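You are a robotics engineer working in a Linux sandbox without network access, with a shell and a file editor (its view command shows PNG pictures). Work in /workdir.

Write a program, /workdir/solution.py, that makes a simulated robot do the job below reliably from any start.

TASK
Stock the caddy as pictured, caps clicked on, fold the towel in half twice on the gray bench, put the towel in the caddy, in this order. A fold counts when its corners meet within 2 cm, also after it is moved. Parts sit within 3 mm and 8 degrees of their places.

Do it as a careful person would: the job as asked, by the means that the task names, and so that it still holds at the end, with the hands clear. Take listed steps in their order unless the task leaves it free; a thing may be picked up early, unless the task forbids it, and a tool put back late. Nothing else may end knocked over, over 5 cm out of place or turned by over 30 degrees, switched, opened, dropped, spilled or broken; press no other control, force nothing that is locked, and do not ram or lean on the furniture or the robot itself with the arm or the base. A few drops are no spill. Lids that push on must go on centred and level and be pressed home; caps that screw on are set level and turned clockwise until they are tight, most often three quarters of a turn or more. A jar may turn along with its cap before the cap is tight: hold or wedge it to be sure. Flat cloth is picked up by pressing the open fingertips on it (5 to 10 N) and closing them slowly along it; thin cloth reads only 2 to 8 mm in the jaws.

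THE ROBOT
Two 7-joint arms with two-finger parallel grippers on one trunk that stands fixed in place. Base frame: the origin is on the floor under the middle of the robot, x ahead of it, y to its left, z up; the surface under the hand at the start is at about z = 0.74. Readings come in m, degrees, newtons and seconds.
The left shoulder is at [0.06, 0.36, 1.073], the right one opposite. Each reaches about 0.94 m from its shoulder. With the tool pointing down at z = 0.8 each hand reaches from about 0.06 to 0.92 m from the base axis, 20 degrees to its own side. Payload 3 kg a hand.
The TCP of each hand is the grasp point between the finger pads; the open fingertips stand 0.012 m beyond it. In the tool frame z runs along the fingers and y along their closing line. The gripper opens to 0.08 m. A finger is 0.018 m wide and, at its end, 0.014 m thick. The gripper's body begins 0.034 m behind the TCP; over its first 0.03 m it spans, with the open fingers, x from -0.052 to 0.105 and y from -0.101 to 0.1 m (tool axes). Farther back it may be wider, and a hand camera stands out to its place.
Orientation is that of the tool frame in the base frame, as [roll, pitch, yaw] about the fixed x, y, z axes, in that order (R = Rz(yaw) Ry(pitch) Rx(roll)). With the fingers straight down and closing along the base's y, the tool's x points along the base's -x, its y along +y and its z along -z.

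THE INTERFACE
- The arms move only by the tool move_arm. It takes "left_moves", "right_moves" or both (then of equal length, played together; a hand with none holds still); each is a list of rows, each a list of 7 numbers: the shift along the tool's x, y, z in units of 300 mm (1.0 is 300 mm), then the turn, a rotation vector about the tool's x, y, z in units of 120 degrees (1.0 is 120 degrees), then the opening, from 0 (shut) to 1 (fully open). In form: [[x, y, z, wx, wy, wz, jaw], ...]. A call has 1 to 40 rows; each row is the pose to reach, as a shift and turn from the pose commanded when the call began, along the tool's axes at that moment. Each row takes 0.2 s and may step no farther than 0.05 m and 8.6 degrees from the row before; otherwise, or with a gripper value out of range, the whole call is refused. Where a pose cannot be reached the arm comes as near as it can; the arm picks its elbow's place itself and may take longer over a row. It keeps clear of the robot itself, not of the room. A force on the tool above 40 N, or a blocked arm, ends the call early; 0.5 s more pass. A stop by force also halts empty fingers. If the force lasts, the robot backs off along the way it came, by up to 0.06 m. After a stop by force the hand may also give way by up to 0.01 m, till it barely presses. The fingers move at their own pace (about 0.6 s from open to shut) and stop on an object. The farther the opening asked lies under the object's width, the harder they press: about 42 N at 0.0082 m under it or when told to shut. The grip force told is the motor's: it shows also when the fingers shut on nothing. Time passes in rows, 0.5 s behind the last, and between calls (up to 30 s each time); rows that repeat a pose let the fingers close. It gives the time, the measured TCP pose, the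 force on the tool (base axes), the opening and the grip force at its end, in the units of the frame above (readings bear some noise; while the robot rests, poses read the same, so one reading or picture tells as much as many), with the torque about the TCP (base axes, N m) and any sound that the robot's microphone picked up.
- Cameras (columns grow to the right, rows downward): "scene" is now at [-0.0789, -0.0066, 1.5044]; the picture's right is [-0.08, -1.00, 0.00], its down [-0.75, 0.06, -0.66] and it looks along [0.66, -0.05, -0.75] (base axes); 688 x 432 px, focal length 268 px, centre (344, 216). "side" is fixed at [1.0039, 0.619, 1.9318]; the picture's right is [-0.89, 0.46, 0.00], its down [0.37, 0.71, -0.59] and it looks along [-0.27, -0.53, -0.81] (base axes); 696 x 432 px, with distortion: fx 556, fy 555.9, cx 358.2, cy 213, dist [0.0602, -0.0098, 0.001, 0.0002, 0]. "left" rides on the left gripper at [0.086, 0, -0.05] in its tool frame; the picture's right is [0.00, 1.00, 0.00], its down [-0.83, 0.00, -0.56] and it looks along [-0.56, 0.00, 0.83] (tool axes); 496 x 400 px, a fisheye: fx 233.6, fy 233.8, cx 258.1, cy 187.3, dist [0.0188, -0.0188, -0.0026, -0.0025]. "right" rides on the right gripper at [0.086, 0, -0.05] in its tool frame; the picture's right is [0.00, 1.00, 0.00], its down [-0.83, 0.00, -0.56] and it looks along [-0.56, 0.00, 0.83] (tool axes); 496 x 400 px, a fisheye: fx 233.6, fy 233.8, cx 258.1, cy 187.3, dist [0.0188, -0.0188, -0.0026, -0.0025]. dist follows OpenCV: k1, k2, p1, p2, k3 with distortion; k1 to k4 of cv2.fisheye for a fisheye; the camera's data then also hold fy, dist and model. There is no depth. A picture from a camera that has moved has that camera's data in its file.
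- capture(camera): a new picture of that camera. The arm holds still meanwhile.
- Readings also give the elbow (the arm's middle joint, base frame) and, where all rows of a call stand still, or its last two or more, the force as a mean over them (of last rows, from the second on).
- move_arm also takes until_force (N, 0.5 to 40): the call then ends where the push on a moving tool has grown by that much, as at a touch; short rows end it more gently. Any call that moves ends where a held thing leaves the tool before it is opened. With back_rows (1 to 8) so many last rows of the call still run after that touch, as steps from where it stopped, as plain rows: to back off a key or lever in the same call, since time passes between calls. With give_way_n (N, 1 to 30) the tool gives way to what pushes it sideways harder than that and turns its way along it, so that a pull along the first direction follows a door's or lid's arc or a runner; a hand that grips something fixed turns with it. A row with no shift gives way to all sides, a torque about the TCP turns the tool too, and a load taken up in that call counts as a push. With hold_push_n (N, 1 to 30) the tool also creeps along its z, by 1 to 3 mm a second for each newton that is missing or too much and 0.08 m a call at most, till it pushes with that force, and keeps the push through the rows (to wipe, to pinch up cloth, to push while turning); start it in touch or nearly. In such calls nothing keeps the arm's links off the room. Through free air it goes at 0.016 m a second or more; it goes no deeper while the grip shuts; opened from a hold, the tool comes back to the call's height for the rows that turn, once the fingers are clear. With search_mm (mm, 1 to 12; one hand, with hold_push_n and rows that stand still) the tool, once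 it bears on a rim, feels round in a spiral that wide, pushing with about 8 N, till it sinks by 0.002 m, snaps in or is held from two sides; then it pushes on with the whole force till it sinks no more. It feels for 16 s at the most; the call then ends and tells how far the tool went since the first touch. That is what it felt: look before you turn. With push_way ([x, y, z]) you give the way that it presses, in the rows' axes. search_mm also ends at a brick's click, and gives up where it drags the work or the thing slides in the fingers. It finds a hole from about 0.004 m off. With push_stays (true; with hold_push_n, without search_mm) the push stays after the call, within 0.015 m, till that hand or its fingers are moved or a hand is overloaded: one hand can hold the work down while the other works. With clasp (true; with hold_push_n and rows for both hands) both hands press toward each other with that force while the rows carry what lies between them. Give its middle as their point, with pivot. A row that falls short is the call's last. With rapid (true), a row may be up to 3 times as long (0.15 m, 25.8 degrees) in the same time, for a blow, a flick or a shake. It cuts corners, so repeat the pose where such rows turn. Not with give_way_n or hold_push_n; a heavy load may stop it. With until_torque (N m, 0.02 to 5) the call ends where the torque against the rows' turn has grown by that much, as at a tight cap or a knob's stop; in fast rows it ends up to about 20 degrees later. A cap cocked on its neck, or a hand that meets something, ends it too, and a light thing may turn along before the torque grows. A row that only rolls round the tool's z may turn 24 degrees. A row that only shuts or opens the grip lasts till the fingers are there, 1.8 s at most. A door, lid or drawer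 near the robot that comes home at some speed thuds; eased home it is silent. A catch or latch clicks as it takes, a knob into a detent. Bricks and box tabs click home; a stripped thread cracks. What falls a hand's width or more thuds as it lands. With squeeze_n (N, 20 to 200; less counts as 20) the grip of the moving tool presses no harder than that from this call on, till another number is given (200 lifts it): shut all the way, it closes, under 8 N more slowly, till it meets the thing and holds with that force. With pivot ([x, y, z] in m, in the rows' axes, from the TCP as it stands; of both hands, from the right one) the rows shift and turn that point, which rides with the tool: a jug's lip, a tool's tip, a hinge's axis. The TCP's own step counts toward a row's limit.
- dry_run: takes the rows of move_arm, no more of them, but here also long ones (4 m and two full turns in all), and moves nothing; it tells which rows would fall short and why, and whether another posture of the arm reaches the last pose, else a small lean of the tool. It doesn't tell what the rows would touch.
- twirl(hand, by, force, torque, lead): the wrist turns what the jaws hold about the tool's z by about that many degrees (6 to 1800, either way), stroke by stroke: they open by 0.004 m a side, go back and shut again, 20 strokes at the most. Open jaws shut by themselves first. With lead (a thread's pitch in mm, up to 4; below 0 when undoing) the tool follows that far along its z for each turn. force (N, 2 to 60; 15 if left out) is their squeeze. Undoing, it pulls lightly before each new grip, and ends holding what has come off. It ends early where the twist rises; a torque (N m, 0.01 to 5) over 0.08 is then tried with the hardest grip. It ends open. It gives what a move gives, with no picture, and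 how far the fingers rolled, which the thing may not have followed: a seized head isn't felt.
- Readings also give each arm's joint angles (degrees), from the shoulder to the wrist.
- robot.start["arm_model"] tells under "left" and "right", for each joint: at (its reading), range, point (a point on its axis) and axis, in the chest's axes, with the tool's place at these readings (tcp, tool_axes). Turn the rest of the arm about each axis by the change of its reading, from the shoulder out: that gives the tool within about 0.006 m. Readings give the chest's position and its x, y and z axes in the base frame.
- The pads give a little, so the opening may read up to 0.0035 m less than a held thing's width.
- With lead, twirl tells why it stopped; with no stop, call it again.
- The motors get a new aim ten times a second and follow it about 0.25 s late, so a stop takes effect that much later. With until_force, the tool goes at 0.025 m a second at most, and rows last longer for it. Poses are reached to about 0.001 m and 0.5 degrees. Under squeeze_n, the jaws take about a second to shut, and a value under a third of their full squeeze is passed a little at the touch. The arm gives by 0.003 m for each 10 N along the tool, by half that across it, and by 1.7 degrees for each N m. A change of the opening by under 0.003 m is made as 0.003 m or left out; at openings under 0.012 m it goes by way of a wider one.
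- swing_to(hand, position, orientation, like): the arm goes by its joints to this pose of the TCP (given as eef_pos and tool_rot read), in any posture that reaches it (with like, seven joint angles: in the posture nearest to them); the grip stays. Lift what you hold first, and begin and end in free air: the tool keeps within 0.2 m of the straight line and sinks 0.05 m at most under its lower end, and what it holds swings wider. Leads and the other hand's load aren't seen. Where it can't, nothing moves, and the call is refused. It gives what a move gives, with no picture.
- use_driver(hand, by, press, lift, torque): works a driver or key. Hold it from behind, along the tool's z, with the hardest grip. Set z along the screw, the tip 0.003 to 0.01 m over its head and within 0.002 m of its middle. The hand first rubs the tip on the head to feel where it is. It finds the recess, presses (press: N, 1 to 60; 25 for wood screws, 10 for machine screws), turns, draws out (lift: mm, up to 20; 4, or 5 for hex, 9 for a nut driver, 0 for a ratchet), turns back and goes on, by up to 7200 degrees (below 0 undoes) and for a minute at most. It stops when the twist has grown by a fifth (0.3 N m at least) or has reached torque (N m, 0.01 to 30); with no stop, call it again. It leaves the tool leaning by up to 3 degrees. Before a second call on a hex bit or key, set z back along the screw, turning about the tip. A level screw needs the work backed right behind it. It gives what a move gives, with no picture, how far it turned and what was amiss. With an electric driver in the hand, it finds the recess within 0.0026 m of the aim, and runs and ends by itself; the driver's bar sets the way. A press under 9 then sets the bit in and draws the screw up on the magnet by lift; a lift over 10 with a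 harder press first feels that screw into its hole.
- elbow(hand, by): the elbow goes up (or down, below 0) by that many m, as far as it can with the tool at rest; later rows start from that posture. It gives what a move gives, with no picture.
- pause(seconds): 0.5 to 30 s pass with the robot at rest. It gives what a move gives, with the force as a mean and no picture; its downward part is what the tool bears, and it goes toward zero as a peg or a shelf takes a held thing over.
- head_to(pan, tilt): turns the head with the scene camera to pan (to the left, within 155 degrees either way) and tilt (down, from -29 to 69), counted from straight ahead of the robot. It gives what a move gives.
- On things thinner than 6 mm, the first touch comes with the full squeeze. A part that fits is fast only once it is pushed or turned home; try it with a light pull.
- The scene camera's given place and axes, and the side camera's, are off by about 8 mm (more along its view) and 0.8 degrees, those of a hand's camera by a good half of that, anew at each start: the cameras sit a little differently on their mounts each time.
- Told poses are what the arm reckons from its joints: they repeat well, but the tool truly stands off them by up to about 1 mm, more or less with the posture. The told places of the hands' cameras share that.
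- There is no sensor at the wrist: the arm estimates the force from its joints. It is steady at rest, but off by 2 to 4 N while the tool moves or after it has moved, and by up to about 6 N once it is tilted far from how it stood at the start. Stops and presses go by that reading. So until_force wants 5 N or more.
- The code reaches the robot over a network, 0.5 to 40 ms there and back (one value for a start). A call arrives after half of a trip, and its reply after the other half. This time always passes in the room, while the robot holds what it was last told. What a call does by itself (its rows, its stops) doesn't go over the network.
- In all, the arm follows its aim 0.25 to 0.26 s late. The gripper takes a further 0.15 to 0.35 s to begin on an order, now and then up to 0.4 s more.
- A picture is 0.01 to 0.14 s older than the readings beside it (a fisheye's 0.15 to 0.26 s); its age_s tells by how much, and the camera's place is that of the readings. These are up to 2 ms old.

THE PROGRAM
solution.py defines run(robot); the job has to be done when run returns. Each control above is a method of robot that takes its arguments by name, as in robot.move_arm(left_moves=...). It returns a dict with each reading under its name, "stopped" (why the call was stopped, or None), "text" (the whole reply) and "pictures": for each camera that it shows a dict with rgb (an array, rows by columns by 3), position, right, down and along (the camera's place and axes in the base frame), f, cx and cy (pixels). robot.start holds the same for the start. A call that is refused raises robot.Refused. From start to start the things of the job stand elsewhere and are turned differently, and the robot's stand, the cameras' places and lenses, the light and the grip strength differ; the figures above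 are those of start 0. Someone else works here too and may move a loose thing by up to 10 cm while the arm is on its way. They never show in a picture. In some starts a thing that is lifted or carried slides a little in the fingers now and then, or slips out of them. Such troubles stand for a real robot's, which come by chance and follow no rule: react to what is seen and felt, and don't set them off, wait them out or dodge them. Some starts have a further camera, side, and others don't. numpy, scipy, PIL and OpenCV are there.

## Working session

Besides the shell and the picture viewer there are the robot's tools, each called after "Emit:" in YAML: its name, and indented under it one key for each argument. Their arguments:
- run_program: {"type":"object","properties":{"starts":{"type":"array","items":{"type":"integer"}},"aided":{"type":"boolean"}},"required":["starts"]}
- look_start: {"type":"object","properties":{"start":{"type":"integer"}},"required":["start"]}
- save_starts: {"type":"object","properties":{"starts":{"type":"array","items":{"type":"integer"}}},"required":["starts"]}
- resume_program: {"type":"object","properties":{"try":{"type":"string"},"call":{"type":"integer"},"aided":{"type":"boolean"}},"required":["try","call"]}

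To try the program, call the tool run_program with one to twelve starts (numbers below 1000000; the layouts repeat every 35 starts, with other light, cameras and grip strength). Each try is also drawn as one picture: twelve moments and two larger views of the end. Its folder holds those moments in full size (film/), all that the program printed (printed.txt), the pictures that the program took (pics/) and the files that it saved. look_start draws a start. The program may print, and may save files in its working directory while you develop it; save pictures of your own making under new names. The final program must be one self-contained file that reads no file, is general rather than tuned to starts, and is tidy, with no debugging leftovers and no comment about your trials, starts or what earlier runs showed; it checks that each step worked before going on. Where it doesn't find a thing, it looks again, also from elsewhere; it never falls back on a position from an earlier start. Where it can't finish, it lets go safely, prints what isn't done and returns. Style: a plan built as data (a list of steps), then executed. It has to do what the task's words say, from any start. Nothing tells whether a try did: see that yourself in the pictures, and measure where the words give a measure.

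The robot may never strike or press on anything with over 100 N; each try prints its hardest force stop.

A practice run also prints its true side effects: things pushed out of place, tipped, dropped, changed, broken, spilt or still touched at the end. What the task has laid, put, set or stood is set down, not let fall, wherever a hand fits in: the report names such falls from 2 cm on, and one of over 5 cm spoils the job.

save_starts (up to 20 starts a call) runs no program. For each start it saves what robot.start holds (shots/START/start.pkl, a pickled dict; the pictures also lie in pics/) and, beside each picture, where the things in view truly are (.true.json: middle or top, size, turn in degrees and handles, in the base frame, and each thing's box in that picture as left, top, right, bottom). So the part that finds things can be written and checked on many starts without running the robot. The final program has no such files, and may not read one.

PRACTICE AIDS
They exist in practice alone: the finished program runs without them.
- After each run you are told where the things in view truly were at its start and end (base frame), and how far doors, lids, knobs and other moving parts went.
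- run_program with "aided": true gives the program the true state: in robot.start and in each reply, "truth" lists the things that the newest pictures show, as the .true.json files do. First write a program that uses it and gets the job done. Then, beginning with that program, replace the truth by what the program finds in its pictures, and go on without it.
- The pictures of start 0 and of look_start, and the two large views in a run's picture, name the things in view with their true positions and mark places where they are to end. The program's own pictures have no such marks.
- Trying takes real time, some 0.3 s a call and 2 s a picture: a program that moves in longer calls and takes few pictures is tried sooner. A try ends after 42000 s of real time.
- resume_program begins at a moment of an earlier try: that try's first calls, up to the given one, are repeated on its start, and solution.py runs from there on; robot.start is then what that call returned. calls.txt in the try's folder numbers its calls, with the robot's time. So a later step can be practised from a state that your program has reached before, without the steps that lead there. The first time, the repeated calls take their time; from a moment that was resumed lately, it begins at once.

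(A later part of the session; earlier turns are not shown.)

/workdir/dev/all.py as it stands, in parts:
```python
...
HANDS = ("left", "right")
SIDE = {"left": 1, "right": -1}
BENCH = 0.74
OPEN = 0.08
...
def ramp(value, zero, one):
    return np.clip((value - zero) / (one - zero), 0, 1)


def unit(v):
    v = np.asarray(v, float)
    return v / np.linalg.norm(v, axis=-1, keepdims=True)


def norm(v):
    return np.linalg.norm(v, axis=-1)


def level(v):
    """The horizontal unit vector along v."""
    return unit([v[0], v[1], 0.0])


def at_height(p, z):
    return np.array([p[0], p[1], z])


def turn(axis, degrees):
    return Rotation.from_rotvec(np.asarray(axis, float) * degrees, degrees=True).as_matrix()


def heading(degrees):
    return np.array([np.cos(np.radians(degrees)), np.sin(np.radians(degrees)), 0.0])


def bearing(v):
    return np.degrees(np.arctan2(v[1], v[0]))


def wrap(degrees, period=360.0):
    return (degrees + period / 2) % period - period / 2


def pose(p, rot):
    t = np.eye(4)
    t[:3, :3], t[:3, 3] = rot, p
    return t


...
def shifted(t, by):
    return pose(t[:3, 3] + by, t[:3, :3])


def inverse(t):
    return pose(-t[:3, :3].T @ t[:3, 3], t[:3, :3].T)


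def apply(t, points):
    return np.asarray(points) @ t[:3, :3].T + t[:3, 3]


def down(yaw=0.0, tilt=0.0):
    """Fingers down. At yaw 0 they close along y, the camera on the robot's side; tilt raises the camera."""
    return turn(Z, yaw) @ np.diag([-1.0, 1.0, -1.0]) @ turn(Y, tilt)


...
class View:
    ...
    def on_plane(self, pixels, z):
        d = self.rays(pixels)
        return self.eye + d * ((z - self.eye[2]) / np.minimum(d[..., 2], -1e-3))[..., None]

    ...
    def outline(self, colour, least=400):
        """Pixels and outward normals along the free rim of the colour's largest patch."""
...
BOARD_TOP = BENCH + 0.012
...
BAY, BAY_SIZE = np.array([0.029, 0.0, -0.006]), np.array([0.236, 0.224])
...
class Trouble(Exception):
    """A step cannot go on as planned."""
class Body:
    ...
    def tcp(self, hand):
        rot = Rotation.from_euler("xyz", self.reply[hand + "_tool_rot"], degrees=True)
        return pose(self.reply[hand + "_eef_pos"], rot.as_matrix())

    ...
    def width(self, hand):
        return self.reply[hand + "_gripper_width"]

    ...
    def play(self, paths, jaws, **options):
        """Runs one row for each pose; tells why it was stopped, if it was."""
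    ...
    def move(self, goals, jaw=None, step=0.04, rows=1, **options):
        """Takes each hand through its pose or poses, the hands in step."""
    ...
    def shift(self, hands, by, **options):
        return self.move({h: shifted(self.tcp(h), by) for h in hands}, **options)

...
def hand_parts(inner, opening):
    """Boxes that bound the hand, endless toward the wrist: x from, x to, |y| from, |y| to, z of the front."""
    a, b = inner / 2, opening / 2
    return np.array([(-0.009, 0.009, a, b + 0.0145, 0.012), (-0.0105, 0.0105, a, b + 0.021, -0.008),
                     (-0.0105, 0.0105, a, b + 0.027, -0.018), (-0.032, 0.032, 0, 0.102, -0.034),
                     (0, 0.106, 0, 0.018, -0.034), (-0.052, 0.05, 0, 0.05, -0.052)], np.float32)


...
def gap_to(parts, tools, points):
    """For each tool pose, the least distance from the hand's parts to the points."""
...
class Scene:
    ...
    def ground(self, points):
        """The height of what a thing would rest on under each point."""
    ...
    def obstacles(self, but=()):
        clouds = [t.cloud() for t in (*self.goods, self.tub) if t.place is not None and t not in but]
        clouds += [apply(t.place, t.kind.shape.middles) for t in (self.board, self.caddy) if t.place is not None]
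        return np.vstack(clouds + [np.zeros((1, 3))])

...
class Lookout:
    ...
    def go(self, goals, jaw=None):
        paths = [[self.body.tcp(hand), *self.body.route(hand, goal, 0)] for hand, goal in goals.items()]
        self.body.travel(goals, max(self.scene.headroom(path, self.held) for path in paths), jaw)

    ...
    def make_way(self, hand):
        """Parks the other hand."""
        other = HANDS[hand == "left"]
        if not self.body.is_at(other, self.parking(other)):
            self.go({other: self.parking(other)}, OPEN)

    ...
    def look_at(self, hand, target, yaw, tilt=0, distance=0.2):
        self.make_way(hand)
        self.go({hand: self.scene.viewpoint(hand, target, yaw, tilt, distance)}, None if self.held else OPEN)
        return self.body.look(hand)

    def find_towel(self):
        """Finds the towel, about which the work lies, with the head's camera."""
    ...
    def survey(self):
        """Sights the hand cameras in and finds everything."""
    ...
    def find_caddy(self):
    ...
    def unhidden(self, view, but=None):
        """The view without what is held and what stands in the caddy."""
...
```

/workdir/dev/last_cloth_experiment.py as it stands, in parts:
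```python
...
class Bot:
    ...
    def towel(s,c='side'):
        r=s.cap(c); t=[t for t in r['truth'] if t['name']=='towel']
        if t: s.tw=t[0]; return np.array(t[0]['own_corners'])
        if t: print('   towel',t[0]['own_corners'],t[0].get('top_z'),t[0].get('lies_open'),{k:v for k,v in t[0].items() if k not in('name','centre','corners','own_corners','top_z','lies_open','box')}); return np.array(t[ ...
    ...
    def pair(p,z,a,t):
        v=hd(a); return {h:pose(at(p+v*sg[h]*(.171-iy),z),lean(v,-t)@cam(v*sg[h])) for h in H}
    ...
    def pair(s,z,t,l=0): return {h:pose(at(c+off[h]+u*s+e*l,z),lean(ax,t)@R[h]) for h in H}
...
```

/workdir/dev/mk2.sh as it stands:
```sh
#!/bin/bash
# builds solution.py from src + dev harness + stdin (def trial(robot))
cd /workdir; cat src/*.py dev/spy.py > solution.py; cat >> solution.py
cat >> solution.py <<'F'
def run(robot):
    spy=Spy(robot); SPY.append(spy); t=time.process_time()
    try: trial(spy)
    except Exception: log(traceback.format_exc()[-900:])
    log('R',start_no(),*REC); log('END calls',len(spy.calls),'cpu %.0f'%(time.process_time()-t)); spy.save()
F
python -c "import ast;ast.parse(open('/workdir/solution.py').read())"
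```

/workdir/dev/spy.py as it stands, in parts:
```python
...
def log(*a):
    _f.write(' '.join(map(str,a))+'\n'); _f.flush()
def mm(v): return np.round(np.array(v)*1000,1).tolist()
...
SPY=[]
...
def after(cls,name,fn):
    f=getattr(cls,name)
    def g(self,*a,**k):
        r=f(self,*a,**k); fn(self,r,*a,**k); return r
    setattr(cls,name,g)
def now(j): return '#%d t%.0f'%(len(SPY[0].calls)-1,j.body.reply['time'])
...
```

```bash
cd /workdir; cat > src/g_cloth.py <<'E'


# ---------------------------------------------------------------- the towel

SHEET, STRIP, PACKET = (0.342, 0.342), (0.346, 0.166), (0.172, 0.168)
HOLD = 0.136
ONE_LAYER, TWO_LAYERS = 0.0012, 0.003


class Outline:
    """The towel from above; its corners are the near right, far right, far left and near left one along a way."""

    def __init__(self, rim, way):
        angle = cv2.minAreaRect(rim[:, :2].astype(np.float32))[2]
        along = heading(bearing(way) + wrap(angle - bearing(way), 90))
        diagonals = [a * along + b * right_of(along) for a, b in ((-1, 1), (1, 1), (1, -1), (-1, -1))]
        self.rim, self.along = rim, along
        self.corners = np.array([rim[np.argsort(rim @ diagonal)[-3:]].mean(0) for diagonal in diagonals])
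        self.middle = self.corners.mean(0)

    def misfit(self, size):
        """How far the towel is from a rectangle of that length and width."""
        sides = np.roll(self.corners, -1, 0) - self.corners
        beyond = np.max([(self.rim - corner) @ right_of(unit(side)) for corner, side in zip(self.corners, sides)], 0)
        return max(abs(norm(sides) - np.tile(size, 2)).max(), np.percentile(abs(beyond), 98))


def over(point, z, camera, lean=(0, 0, 0)):
    """Fingers down over a point, the camera toward one side, the wrist leaning by lean (degrees, as a vector)."""
    return pose(at_height(point, z), turn(np.cross(Z, lean), 1) @ down(bearing(-camera)))


def right_of(way):
    return np.cross(way, Z)


def by_hand(pairs):
    return {hand: [pair[hand] for pair in pairs] for hand in pairs[0]}


def on_spine(middle, z, along, lean=0):
    """Both hands on the line of the first fold, the left one ahead, their wrists leaning to its left."""
    return {hand: over(middle + SIDE[hand] * HOLD * along, z, SIDE[hand] * along, -lean * right_of(along)) for hand in HANDS}


def laying(middle, along, share):
    """The hands on their way as they draw the hanging towel out into a strip with that middle."""
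    sunk = min(share / 0.81, 1)
    return on_spine(middle + (0.11 - 0.19 * share) * right_of(along), 0.925 - 0.15 * sunk, along, 35 - 20 * sunk)


def across_strip(edge, z, along, lean=0, apart=0.0, left_higher=0.0):
    """Both hands across the strip from a point of its open edge, their wrists leaning along it."""
    out = right_of(along)
    return {"right": over(edge - (0.024 - apart) * out, z, out, lean * along),
            "left": over(edge - (0.121 + apart) * out - 0.0075 * along, z + left_higher, -out, lean * along - 18 * out)}


class Folder(Stocker):
    """Folds the towel and lays it in the caddy."""

    def __init__(self, robot):
        super().__init__(robot)
        self.cloth = None

    def see_towel(self, height):
        """Takes the towel's outline from two sides, at about that height over the bench."""
        near, way = (self.scene.middle, X) if self.cloth is None else (self.cloth.middle, self.cloth.along)
        for yaws in (45, 135), (0, 90, 170):
            views = [self.unhidden(self.look_at("right", at_height(near, BENCH), yaw, 22, 0.3)) for yaw in yaws]
            rim = np.vstack([view.on_plane(view.outline("orange")[0], BENCH + height) for view in views])
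            if len(rim) > 200:
                self.cloth = Outline(rim, way)
                if norm((self.cloth.middle - near)[:2]) < 0.05:
                    return self.cloth
                near = self.cloth.middle
        raise Trouble("the towel is not in sight")

    def expect(self, middle, along):
        self.cloth.middle, self.cloth.along = middle, along

    def run(self, pairs, step):
        stopped = self.body.move(by_hand(pairs), step=step)
        if stopped:
            raise Trouble(stopped)

    def touch_down(self, hand):
        tool = self.body.tcp(hand)
        if not self.body.move({hand: shifted(tool, (BENCH + 0.002 - tool[2, 3]) * Z)}, step=0.002, until_force=5):
            raise Trouble(f"the {hand} hand does not feel the towel")

    def pinch(self, hands, force, drift=np.zeros(3)):
        """Shuts the fingers slowly along the cloth; with a drift, one finger stays put and the other comes that way."""
        body = self.body
        opening = body.jaw[hands[0]]
        jaws = [*np.linspace(opening, 0.012, 12)[1:], 0, 0, 0, 0]
        ways = [drift * (opening - max(jaw, 0.003)) / 2 for jaw in [opening] + jaws[:-1]]
        paths = {hand: [shifted(body.tcp(hand), way) for way in ways] for hand in hands}
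        if body.play(paths, jaws, hold_push_n=force, squeeze_n=200):
            body.move({hand: pose(at_height(path[-1][:3, 3], body.tcp(hand)[2, 3]), path[-1][:3, :3])
                       for hand, path in paths.items()}, jaw=0, rows=4, hold_push_n=force)

    def check_pinch(self, hands, least):
        if min(self.body.width(hand) for hand in hands) < least:
            raise Trouble("the towel is not in the grip")

    def press(self, point, camera, force, jaw, rows):
        """Presses the right fingertips on the towel."""
        self.make_way("right")
        self.go({"right": over(point, BENCH + 0.045, camera)}, jaw)
        self.touch_down("right")
        self.body.move({"right": self.body.tcp("right")}, rows=rows, hold_push_n=force)

    def slide_towel(self, goal, angle):
        """Slides the folded towel's middle to the goal under the open fingertips, and turns it by the angle."""
        body, scene, start = self.body, self.scene, self.cloth.middle
        yaws = np.arange(-90, 271, 10)
        tools = np.array([[pose(at_height(start + (goal - start) * s, BENCH + 0.018), down(yaw + angle * s))
                           for s in np.linspace(0, 1, 5)] for yaw in yaws])
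        room, q = scene.room("right", tools.reshape(-1, 4, 4))
        whole = abs(np.diff(q[:, 6].reshape(-1, 5))).max(1) < 2
        gap = gap_to(hand_parts(0, OPEN)[3:], tools.reshape(-1, 4, 4), scene.obstacles()).reshape(-1, 5).min(1)
        yaw = yaws[np.argmax(np.minimum(room.reshape(-1, 5).min(1), 1500 * gap) * whole)]
        self.press(start, -heading(yaw), 5.5, OPEN, 3)
        body.move({"right": pose(at_height(goal, body.tcp("right")[2, 3]), down(yaw + angle / 2) @ turn(Z, -angle / 2))},
                  rows=max(10, abs(angle) / 5), step=0.01, hold_push_n=5.5)
        body.shift(["right"], 0.07 * Z, step=0.015)
        self.expect(goal, turn(Z, angle) @ self.cloth.along)

    def strip_place(self):
        """Where the strip is best laid, and along which way, for both folds to be in reach and clear of everything."""
        scene = self.scene
        options = [(scene.middle + (x, y, 0), heading(angle)) for angle in range(0, 46, 5)
                   for x in np.arange(-0.07, 0.001, 0.01) for y in np.arange(-0.02, 0.081, 0.02)]
        points = scene.obstacles()
        feet, tall = spatial.cKDTree(points[:, :2]), points[points[:, 2] > BOARD_TOP + 0.002]
        pairs, costs = [], []
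        for middle, along in options:
            out = right_of(along)
            edge = middle + 0.083 * out
            pairs += [laying(middle, along, 0), laying(middle, along, 1.15), across_strip(edge + 0.152 * along, 0.754, along, 3)]
            pairs += [across_strip(edge - back * along, 0.764, along) for back in (0.12, 0.2)]
            swept = np.array([middle + a * along + b * out for a in (-0.175, 0.175) for b in (-0.085, 0.085, 0.125)])
            overhang = scene.middle[0] - 0.21 - swept[:2, 0]
            costs.append(ramp(feet.query(swept[:, :2])[0].min(), 0.035, 0.01) + 5 * (scene.ground(swept).max() > BENCH + 0.005)
                         + ramp(overhang[0], 0, 0.04) + 5 * ramp(overhang[1], -0.02, 0) + abs(bearing(along) - 15) / 60)
        for hand, tools in by_hand(pairs).items():
            room = scene.room(hand, np.array(tools))[0].reshape(len(options), -1).min(1)
            gap = gap_to(hand_parts(0, 0.06), np.array(tools), tall).reshape(len(options), -1).min(1)
            costs = costs + ramp(room, 15, 0) + np.maximum(-room, 0) / 5 + 10 * ramp(gap, 0.03, 0) ** 2
        return options[np.argmin(costs)]

    def fold_once(self):
        """Lifts the towel by its middle line, so that it hangs in half, and draws it out into a strip."""
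        body = self.body
        sheet = self.see_towel(0.002)
        if sheet.misfit(STRIP) < 0.025:
            return
        if sheet.misfit(SHEET) > 0.03:
            raise Trouble("the towel does not lie flat")
        start, spine = sheet.middle, level(sheet.corners[2:].sum(0) - sheet.corners[:2].sum(0))
        middle, along = self.strip_place()
        self.go(on_spine(start, BENCH + 0.06, spine), 0.045)
        self.run([on_spine(start, BENCH + 0.022, spine)], 0.02)
        for hand in HANDS:
            self.touch_down(hand)
        self.pinch(HANDS, 6)
        self.check_pinch(HANDS, ONE_LAYER)
        self.run([on_spine(start, 0.935, spine)], 0.02)
        self.check_pinch(HANDS, ONE_LAYER)
        first = middle + 0.11 * right_of(along)
        self.expect(middle, along)
        self.run([on_spine(start + (first - start) * s, 0.935 - 0.01 * s, turn(Z, s * bearing(along) - s * bearing(spine)) @ spine, 35 * s)
                  for s in np.linspace(0, 1, 9)[1:]], 0.02)
        self.run([laying(middle, along, s) for s in np.linspace(0, 1, 13)[1:]], 0.025)
        body.play(by_hand([laying(middle, along, s) for s in np.linspace(1, 1.16, 7)[1:]]), np.linspace(0, OPEN, 7)[1:])
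        self.run([on_spine(middle - 0.12 * right_of(along), 0.855, along)], 0.02)
        if self.see_towel(0.004).misfit(STRIP) > 0.025:
            raise Trouble("the towel is not folded in half")

    def fold_again(self):
        """Pinches up the strip's far end with both hands and lays it on the near end."""
        body, strip = self.body, self.cloth
        near, far = strip.corners[:2]
        along = level(far - near)
        out = right_of(along)
        self.go(across_strip(far - 0.05 * along, 0.9, along, 3, apart=0.05), 0.058)
        self.run([across_strip(far - 0.0195 * along, z, along, 3, apart) for z, apart in ((0.84, 0.015), (0.77, 0))], 0.03)
        for hand in HANDS:
            self.touch_down(hand)
        self.pinch(HANDS, 10, -along)
        self.check_pinch(HANDS, TWO_LAYERS)
        start, low = far - 0.047 * along, body.tcp("right")[2, 3]
        end = near + TUNE["short"] * along + TUNE["lat"] * out
        rise = 0.35 * norm(end - start)
        self.run([across_strip(start + (end - start) * (1 - np.cos(np.pi * s)) / 2,
                               low + (0.772 - low) * s + rise * np.sin(np.pi * s), along, -10 * s)
                  for s in np.linspace(0, 1, 17)[1:]], 0.02)
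        self.note_('held')
        opening = [across_strip(end - 0.025 * s * along, 0.772, along, 10 * s - 10) for s in np.linspace(0, 1, 7)]
        sweep = [across_strip(end - (0.025 + 0.05 * s) * along, 0.772 - 0.008 * min(2 * s, 1), along, left_higher=0.01 * min(2 * s, 1))
                 for s in np.linspace(0, 1, 8)[1:]]
        sweep += [across_strip(end - 0.075 * along, z, along) for z in (0.79, 0.82, 0.86)]
        body.play(by_hand(opening + sweep), [*np.linspace(0, 0.05, 7)[1:]] + [0.05] * 11)
        self.run([across_strip(end - 0.05 * along, 0.92, along, apart=0.05)], 0.04)
        self.expect(near + 0.085 * (along - out), along)
        self.note_('open')
        self.tidy(near, along)
        if self.see_towel(0.007).misfit(PACKET) > 0.025:
            raise Trouble("the towel is not folded in four")

    def tidy(self, near, along):
        out = right_of(along)
        self.press(near + 0.0225 * along - 0.016 * out, out, 20, 0, 10)
        self.body.shift(["right"], 0.06 * Z, step=0.02)
        self.note_('flap')

    def stow_towel(self):
        """Draws the folded towel by its closed corner over the caddy's rim and squares it in the bay."""
        body, scene = self.body, self.scene
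        self.find_caddy()
        bay, ahead = apply(scene.caddy.place, BAY), level(scene.caddy.place[:3, 0])
        inward = right_of(ahead)
        closed = self.cloth.corners[2] - self.cloth.middle
        self.slide_towel(bay - 0.26 * inward, -((bearing(closed) - bearing(inward) + 60) % 360 - 60))
        rim = self.see_towel(0.006).rim
        self.note_('slid')
        depth = (rim - bay) @ inward
        chord = (rim[abs(depth - depth.max() + 0.02) < 0.004] - bay) @ ahead
        line = bay + ahead * (chord.min() + chord.max()) / 2
        grip = line + (np.sort(depth)[-3] - 0.008) * inward
        self.go({"right": over(grip, BENCH + 0.045, inward)}, OPEN)
        self.touch_down("right")
        self.pinch(["right"], 5)
        self.check_pinch(["right"], ONE_LAYER)
        self.note_('grip')
        last = bay + 0.08 * inward + 0.04 * ahead
        path = [(grip + 0.015 * inward, 0.795, 0), (line - 0.03 * inward, 0.795, 10),
                (0.4 * (line - 0.03 * inward) + 0.6 * last, 0.795, 20), (last, 0.772, 20)]
        self.run([{"right": over(point, z, turn(Z, yaw) @ inward, 15 * turn(Z, yaw) @ inward)} for point, z, yaw in path], 0.012)
        self.note_('in')
        body.move({"right": body.tcp("right")}, jaw=0.06, rows=4)
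        body.move({"right": over(last, 0.86, turn(Z, 20) @ inward)}, step=0.015)
        self.expect(bay, turn(Z, 20) @ self.cloth.along)
        packet = self.see_towel(0.014)
        self.note_('rel')
        self.slide_towel(bay, wrap(bearing(ahead) - bearing(packet.along) - 15, 90) + 15)
        packet = self.see_towel(0.012)
        self.note_('END')
        inside = abs(apply(inverse(scene.caddy.place), packet.corners) - BAY)[:, :2] < BAY_SIZE / 2
        if packet.misfit(PACKET) > 0.025 or not inside.all():
            raise Trouble("the towel does not lie folded in the bay")

    def note_(self, tag):
        pass


TUNE = {"short": 0.0505, "lat": 0.004}
E
cat >> dev/spy.py <<'E'
def corners_true():
    t=[t for t in (SPY[0].r.capture(camera='scene').get('truth') or []) if t['name']=='towel']
    if not t and 'side' in SPY[0].start['pictures']: t=[t for t in (SPY[0].r.capture(camera='side').get('truth') or []) if t['name']=='towel']
    if not t: t=[t for t in (SPY[0].r.capture(camera='right').get('truth') or []) if t['name']=='towel']
    return np.array(t[0]['own_corners']) if t else None
REC=[]
def note_(j,tag):
    if tag in SKIP: return REC.append(tag+' w%s'%','.join('%.1f'%(j.body.width(h)*1000) for h in HANDS if j.body.width(h)<.02))
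    C=corners_true()
    if C is None: return REC.append(tag+'?')
    u=j.cloth.along; e=right_of(u); d=lambda i:'%.0f,%.0f'%((C[i]-C[1])@u*1000,(C[i]-C[1])@e*1000)
    mx=max(norm(C[i]-C[k]) for i,k in itertools.combinations(range(4),2))
    REC.append('%s[0:%s 3:%s 2:%s z%.0f,%.0f M%.0f]'%(tag,d(0),d(3),d(2),*((C[[0,3],2]-C[1,2])*1000),mx*1000))
SKIP={'held','grip','in'}
Folder.note_=note_
def saw(j,c,h):
    t=[t for t in SPY[0].truth or [] if t['name']=='towel']; s=''
    if t:
        C=np.array(t[0]['own_corners']); s=' '.join('%.0f,%.0f'%tuple((p-C[norm(C-p).argmin()])[:2]*1000) for p in c.corners if norm(C-p).min()<.03)
    log(now(j),'  towel',mm(norm(np.roll(c.corners,-1,0)-c.corners)),'misfit %.0f'%(1000*min(c.misfit(z) for z in(SHEET,STRIP,PACKET))),'dir %.0f'%bearing(c.along),s)
after(Folder,'see_towel',saw)
after(Folder,'strip_place',lambda j,r:REC.append('strip%s@%.0f'%(mm((r[0]-j.scene.middle)[:2]),bearing(r[1]))))
def f1(j,r):
    C=corners_true(); u=j.cloth.along; e=right_of(u); REC.append('f1[%s]'%' '.join('%.0f,%.0f'%((C[a]-C[b])@u*1000,(C[a]-C[b])@e*1000) for a,b in((3,0),(2,1))))
after(Folder,'fold_once',f1)
E
sed -i "s/    log('END calls'/    log('R',start_no(),*REC); log('END calls'/" dev/mk2.sh
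dev/mk2.sh <<'E'
def trial(r):
    j=Folder(r); j.find_towel(); j.survey()
    j.fold_once(); j.fold_again(); j.stow_towel()
E
```

```text
(no output)
```

Emit:
run_program:
  starts: [21,22,3]
  aided: true

```text
start 21: the program ran to its end; ended at 242 s after 117 calls; force stops 1, the hardest at 51 N; side effects: none; picture: runs/049_start21/film.png
truly, at the start (base frame, m): polish bottle middle [0.456, 0.285, 0.795], turned -171.0 degrees; cleaner bottle middle [0.526, 0.227, 0.795], turned -155.0 degrees; red buffing block middle [0.635, 0.286, 0.752], turned 112.0 degrees; blue buffing block middle [0.41, 0.26, 0.782], turned 111.0 degrees; black bottle cap middle [0.555, 0.343, 0.76], turned 122.0 degrees; black bottle cap middle [0.38, 0.314, 0.76], turned 120.0 degrees; towel middle [0.517, -0.071, 0.741], its own corners [[0.343, 0.109, 0.741], [0.342, -0.233, 0.741], [0.683, -0.243, 0.741], [0.684, 0.1, 0.741]], 100% lying open; gray bench top [0.697, -0.07, 0.74], turned 90.0 degrees; caddy top [0.531, -0.4, 0.746], turned -90.0 degrees; care goods board middle [0.472, 0.258, 0.746], turned -81.0 degrees; caddy middle [0.502, -0.4, 0.752], turned -90.0 degrees; towel tub middle [0.767, 0.415, 0.77], turned -107.0 degrees; care kit leaflet middle [0.855, -0.105, 0.873], turned -97.0 degrees
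truly, at the end (base frame, m): polish bottle middle [0.456, 0.285, 0.795], turned -171.0 degrees; cleaner bottle middle [0.526, 0.227, 0.795], turned -155.0 degrees; red buffing block middle [0.635, 0.286, 0.752], turned 112.0 degrees; blue buffing block middle [0.41, 0.26, 0.782], turned 111.0 degrees; black bottle cap middle [0.555, 0.343, 0.76], turned 122.0 degrees; black bottle cap middle [0.38, 0.314, 0.76], turned 120.0 degrees; towel middle [0.531, -0.406, 0.752], its own corners [[0.459, -0.325, 0.766], [0.452, -0.338, 0.747], [0.449, -0.333, 0.748], [0.456, -0.317, 0.76]], 27% lying open; gray bench top [0.697, -0.07, 0.74], turned 90.0 degrees; caddy top [0.531, -0.4, 0.746], turned -90.0 degrees; caddy middle [0.502, -0.4, 0.752], turned -90.0 degrees; care goods board middle [0.472, 0.258, 0.746], turned -81.0 degrees

start 22: the program ran to its end; ended at 84 s after 47 calls; force stops 0; side effects: ck towel is still touched; picture: runs/049_start22/film.png
truly, at the start (base frame, m): polish bottle middle [0.315, 0.101, 0.795], turned 27.0 degrees; cleaner bottle middle [0.509, 0.025, 0.795], turned -60.0 degrees; red buffing block middle [0.319, -0.018, 0.782], turned -61.0 degrees; blue buffing block middle [0.407, -0.075, 0.753], turned 34.0 degrees; black bottle cap middle [0.431, -0.032, 0.748], turned -163.0 degrees; black bottle cap middle [0.453, 0.016, 0.76], turned -100.0 degrees; towel middle [0.467, -0.27, 0.741], its own corners [[0.295, -0.09, 0.741], [0.292, -0.433, 0.741], [0.633, -0.443, 0.741], [0.634, -0.099, 0.741]], 100% lying open; gray bench top [0.647, -0.27, 0.74], turned 90.0 degrees; caddy top [0.481, -0.6, 0.746], turned -90.0 degrees; caddy middle [0.452, -0.6, 0.752], turned -90.0 degrees; care kit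 leaflet middle [0.841, -0.276, 0.873], turned -82.0 degrees; care goods board middle [0.393, 0.058, 0.746], turned -84.0 degrees; towel tub middle [0.669, 0.213, 0.77], turned -99.0 degrees
truly, at the end (base frame, m): polish bottle middle [0.315, 0.101, 0.795], turned 27.0 degrees; cleaner bottle middle [0.509, 0.025, 0.795], turned -60.0 degrees; red buffing block middle [0.319, -0.018, 0.782], turned -61.0 degrees; blue buffing block middle [0.432, -0.076, 0.752], turned 74.0 degrees; black bottle cap middle [0.431, -0.032, 0.748], turned -163.0 degrees; black bottle cap middle [0.453, 0.016, 0.76], turned -100.0 degrees; towel middle [0.479, -0.376, 0.84], its own corners [[0.64, -0.308, 0.757], [0.337, -0.451, 0.765], [0.334, -0.466, 0.768], [0.64, -0.32, 0.766]], 15% lying open; gray bench top [0.647, -0.27, 0.74], turned 90.0 degrees; caddy top [0.481, -0.6, 0.746], turned -90.0 degrees; caddy middle [0.452, -0.6, 0.752], turned -90.0 degrees; care kit leaflet middle [0.841, -0.276, 0.873], turned -82.0 degrees; care goods board middle [0.393, 0.058, 0.746], turned -84.0 degrees

start 3: the program ran to its end; ended at 242 s after 117 calls; force stops 0; side effects: none; picture: runs/049_start3/film.png
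truly, at the start (base frame, m): polish bottle middle [0.682, 0.291, 0.758], turned -155.0 degrees; cleaner bottle middle [0.809, 0.161, 0.758], turned -90.0 degrees; red buffing block middle [0.664, 0.16, 0.782], turned -169.0 degrees; blue buffing block middle [0.645, 0.097, 0.782], turned 153.0 degrees; black bottle cap middle [0.7, 0.056, 0.748], turned -60.0 degrees; black bottle cap middle [0.568, 0.202, 0.76], turned 64.0 degrees; towel middle [0.667, -0.171, 0.741], its own corners [[0.493, 0.009, 0.741], [0.492, -0.333, 0.741], [0.833, -0.343, 0.741], [0.834, 0.0, 0.741]], 100% lying open; gray bench top [0.847, -0.17, 0.74], turned 90.0 degrees; caddy top [0.681, -0.5, 0.746], turned -90.0 degrees; care goods board middle [0.627, 0.15, 0.746], turned -90.0 degrees; caddy middle [0.652, -0.5, 0.752], turned -90.0 degrees; towel tub middle [0.82, 0.362, 0.77], turned -89.0 degrees
truly, at the end (base frame, m): polish bottle middle [0.682, 0.291, 0.758], turned -155.0 degrees; cleaner bottle middle [0.809, 0.161, 0.758], turned -90.0 degrees; red buffing block middle [0.664, 0.16, 0.782], turned -169.0 degrees; blue buffing block middle [0.604, 0.136, 0.772], turned -140.0 degrees; black bottle cap middle [0.701, 0.057, 0.748], turned -57.0 degrees; black bottle cap middle [0.568, 0.202, 0.76], turned 64.0 degrees; towel middle [0.682, -0.501, 0.751], its own corners [[0.599, -0.426, 0.758], [0.605, -0.419, 0.747], [0.606, -0.413, 0.749], [0.607, -0.419, 0.752]], 27% lying open; gray bench top [0.847, -0.17, 0.74], turned 90.0 degrees; caddy top [0.681, -0.5, 0.746], turned -90.0 degrees; caddy middle [0.652, -0.5, 0.752], turned -90.0 degrees
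```

```bash
cd /workdir; ls; ls runs | tail -8; cat runs/049*/log.txt | cut -c1-250 | head -150
```

```text
dev
log.txt
pics
runs
shots
solution.py
src
start0
047_start9
048_start0
048_start10
048_start25
048_start34
049_start21
049_start22
049_start3
#31 t32 SURVEY polish bottle e[-0.3,-0.8,0.2] t0/0 y3±180 | cleaner bottle e[-0.0,-0.7,0.2] t0/0 y1±180 | first cap e[0.3,-0.3,-0.3] t0/0 | second cap e[-0.3,-0.4,-0.3] t0/0 | red block e[0.9,-1.0,0.3] t90/90 | blue block e[-0.1,-0.5,-0.5] t0/0 | cad
#38 t54   towel [338.7, 340.5, 340.6, 341.8] misfit 10 dir -1 0,-0 -2,2 -1,-1 -0,-0
  #41 t64 move_arm stopped in row 5 (left hand): TOUCH; 
  #42 t66 move_arm stopped in row 6 (right hand): TOUCH; 
#55 t100   towel [350.8, 165.0, 348.9, 170.1] misfit 14 dir 10 -0,2 -2,3
  #58 t109 move_arm stopped in row 9 (left hand): TOUCH; 
  #59 t112 move_arm stopped in row 11 (right hand): TOUCH; 
  #66 t142 move_arm stopped in row 17 (right hand): TOUCH; 
  #67 t143 move_arm stopped in row 3 (right hand): the force on the tool passed its limit at 51 N (the readings are from after the stop)
#74 t154   towel [171.2, 173.2, 160.5, 157.5] misfit 12 dir 7 -2,-2
  #79 t167 move_arm stopped in row 18 (right hand): TOUCH; 
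#88 t184   towel [170.3, 175.1, 155.0, 160.1] misfit 17 dir -135 -2,2
  #90 t192 move_arm stopped in row 20 (right hand): TOUCH; 
#100 t221   towel [169.0, 184.2, 163.8, 157.9] misfit 16 dir -120 -2,6
  #102 t228 move_arm stopped in row 14 (right hand): TOUCH; 
#111 t242   towel [169.8, 187.0, 164.4, 159.9] misfit 19 dir -91 -4,1
R 21 strip[-30.0, 0.0]@10 f1[-9,3 -11,4] held w4.9,3.8 open[0:-14,-4 3:-22,-2 2:-6,8 z21,12 M25] flap[0:-14,-4 3:-22,-1 2:-6,8 z21,11 M25] slid[0:-13,-2 3:-23,-0 2:-6,8 z21,11 M25] grip w2.5 in w2.5 rel[0:-9,-8 3:-19,-6 2:-4,3 z22,22 M30] END[0:-13,-
END calls 112 cpu 16
#31 t33 SURVEY polish bottle e[-0.5,-0.6,0.2] t0/0 y3±180 | cleaner bottle e[-0.5,-0.5,0.2] t0/0 y-2±180 | first cap e[-0.7,-0.2,-0.3] t0/0 | second cap e[-1.3,-0.5,0.0] t0/0 | red block e[-0.1,0.3,-0.5] t0/0 | blue block e[-0.3,-0.0,-0.7] t90/88 | c
#38 t55   towel [339.4, 340.5, 338.5, 341.9] misfit 11 dir -2 1,-0 -1,2 -0,-2 0,-1
  #41 t66 move_arm stopped in row 7 (left hand): TOUCH; 
  #42 t68 move_arm stopped in row 7 (right hand): TOUCH; 
  #45 t84 move_arm right hand out of reach, approached as far as the arm can: row 12 (row 12: joint 2, 4 at its end (1 is at the shoulder); short by 0.004 m and 2.0 degrees)
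  #46 t84 move_arm right hand out of reach, approached as far as the arm can: row 1 (row 1: joint 2, 4 at its end (1 is at the shoulder); short by 0.011 m and 6.0 degrees)
  #47 REFUSED move_arm row 1 steps farther than a row can; nothing moved
    ~~~~~~~~~~~^^
  File "solution.py", line 1722, in g
    r=f(self,*a,**k); fn(self,r,*a,**k); return r
  File "solution.py", line 1587, in fold_once
    body.play(by_hand([laying(middle, along, s) for s in np.linspace(1, 1.16, 7)[1:]]), np.linspace(0, OPEN, 7)[1:])
    ~~~~~~~~~^^^^^^^^^^^^^^^^^^^^^^^^^^^^^^^^^^^^^^^^^^^^^^^^^^^^^^^^^^^^^^^^^^^^^^^^^^^^^^^^^^^^^^^^^^^^^^^^^^^^^^^
  File "solution.py", line 676, in play
    self.reply = self.robot.move_arm(**moves, **options)
                 ~~~~~~~~~~~~~~~~~~~^^^^^^^^^^^^^^^^^^^^
  File "solution.py", line 1691, in f
    try: r=getattr(s.r,name)(**kw)
           ~~~~~~~~~~~~~~~~~^^^^^^
           ~~~~~~~~~~~~^^
Refused: row 1 steps farther than a row can; nothing moved

R 22 strip[-20.0, -20.0]@15
END calls 48 cpu 13
#31 t32 SURVEY polish bottle e[-1.6,0.9,0.0] t90/90±0 | cleaner bottle e[-0.8,1.2,0.0] t90/90±0 | first cap e[-1.6,0.9,-0.3] t0/0 | second cap e[-1.2,1.4,0.0] t0/0 | red block e[-1.3,0.9,-0.5] t0/0 | blue block e[-1.3,1.0,-0.5] t0/0 | caddy e[-0.1,0.
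#38 t56   towel [337.6, 341.4, 340.7, 339.6] misfit 11 dir -2 1,2 -2,2 -0,0 0,-1
  #41 t66 move_arm stopped in row 7 (left hand): TOUCH; 
  #42 t68 move_arm stopped in row 6 (right hand): TOUCH; 
#55 t104   towel [347.9, 163.3, 351.7, 169.5] misfit 12 dir 34 1,3 -2,1
  #58 t113 move_arm stopped in row 10 (left hand): TOUCH; 
  #59 t116 move_arm stopped in row 10 (right hand): TOUCH; 
  #66 t141 move_arm stopped in row 16 (right hand): TOUCH; 
#74 t155   towel [167.5, 173.1, 164.1, 168.8] misfit 8 dir 33 1,2
  #79 t167 move_arm stopped in row 17 (right hand): TOUCH; 
#88 t186   towel [161.5, 170.3, 163.6, 175.9] misfit 11 dir -134 0,2
  #90 t193 move_arm stopped in row 20 (right hand): TOUCH; 
#100 t222   towel [157.6, 169.7, 163.3, 177.5] misfit 14 dir -118 -2,7
  #102 t228 move_arm stopped in row 14 (right hand): TOUCH; 
#111 t242   towel [168.0, 172.0, 161.6, 164.9] misfit 10 dir -92 2,-1
R 3 strip[-70.0, 40.0]@35 f1[-7,-0 -9,3] held w3.8,3.5 open[0:2,9 3:-7,3 2:-9,2 z14,5 M18] flap[0:-1,9 3:-7,3 2:-10,3 z10,5 M14] slid[0:-2,10 3:-8,3 2:-9,3 z11,5 M15] grip w2.4 in w2.4 rel[0:5,9 3:1,0 2:-3,1 z5,7 M12] END[0:7,6 3:-0,-2 2:-6,-1 z11,5 
END calls 112 cpu 17
```

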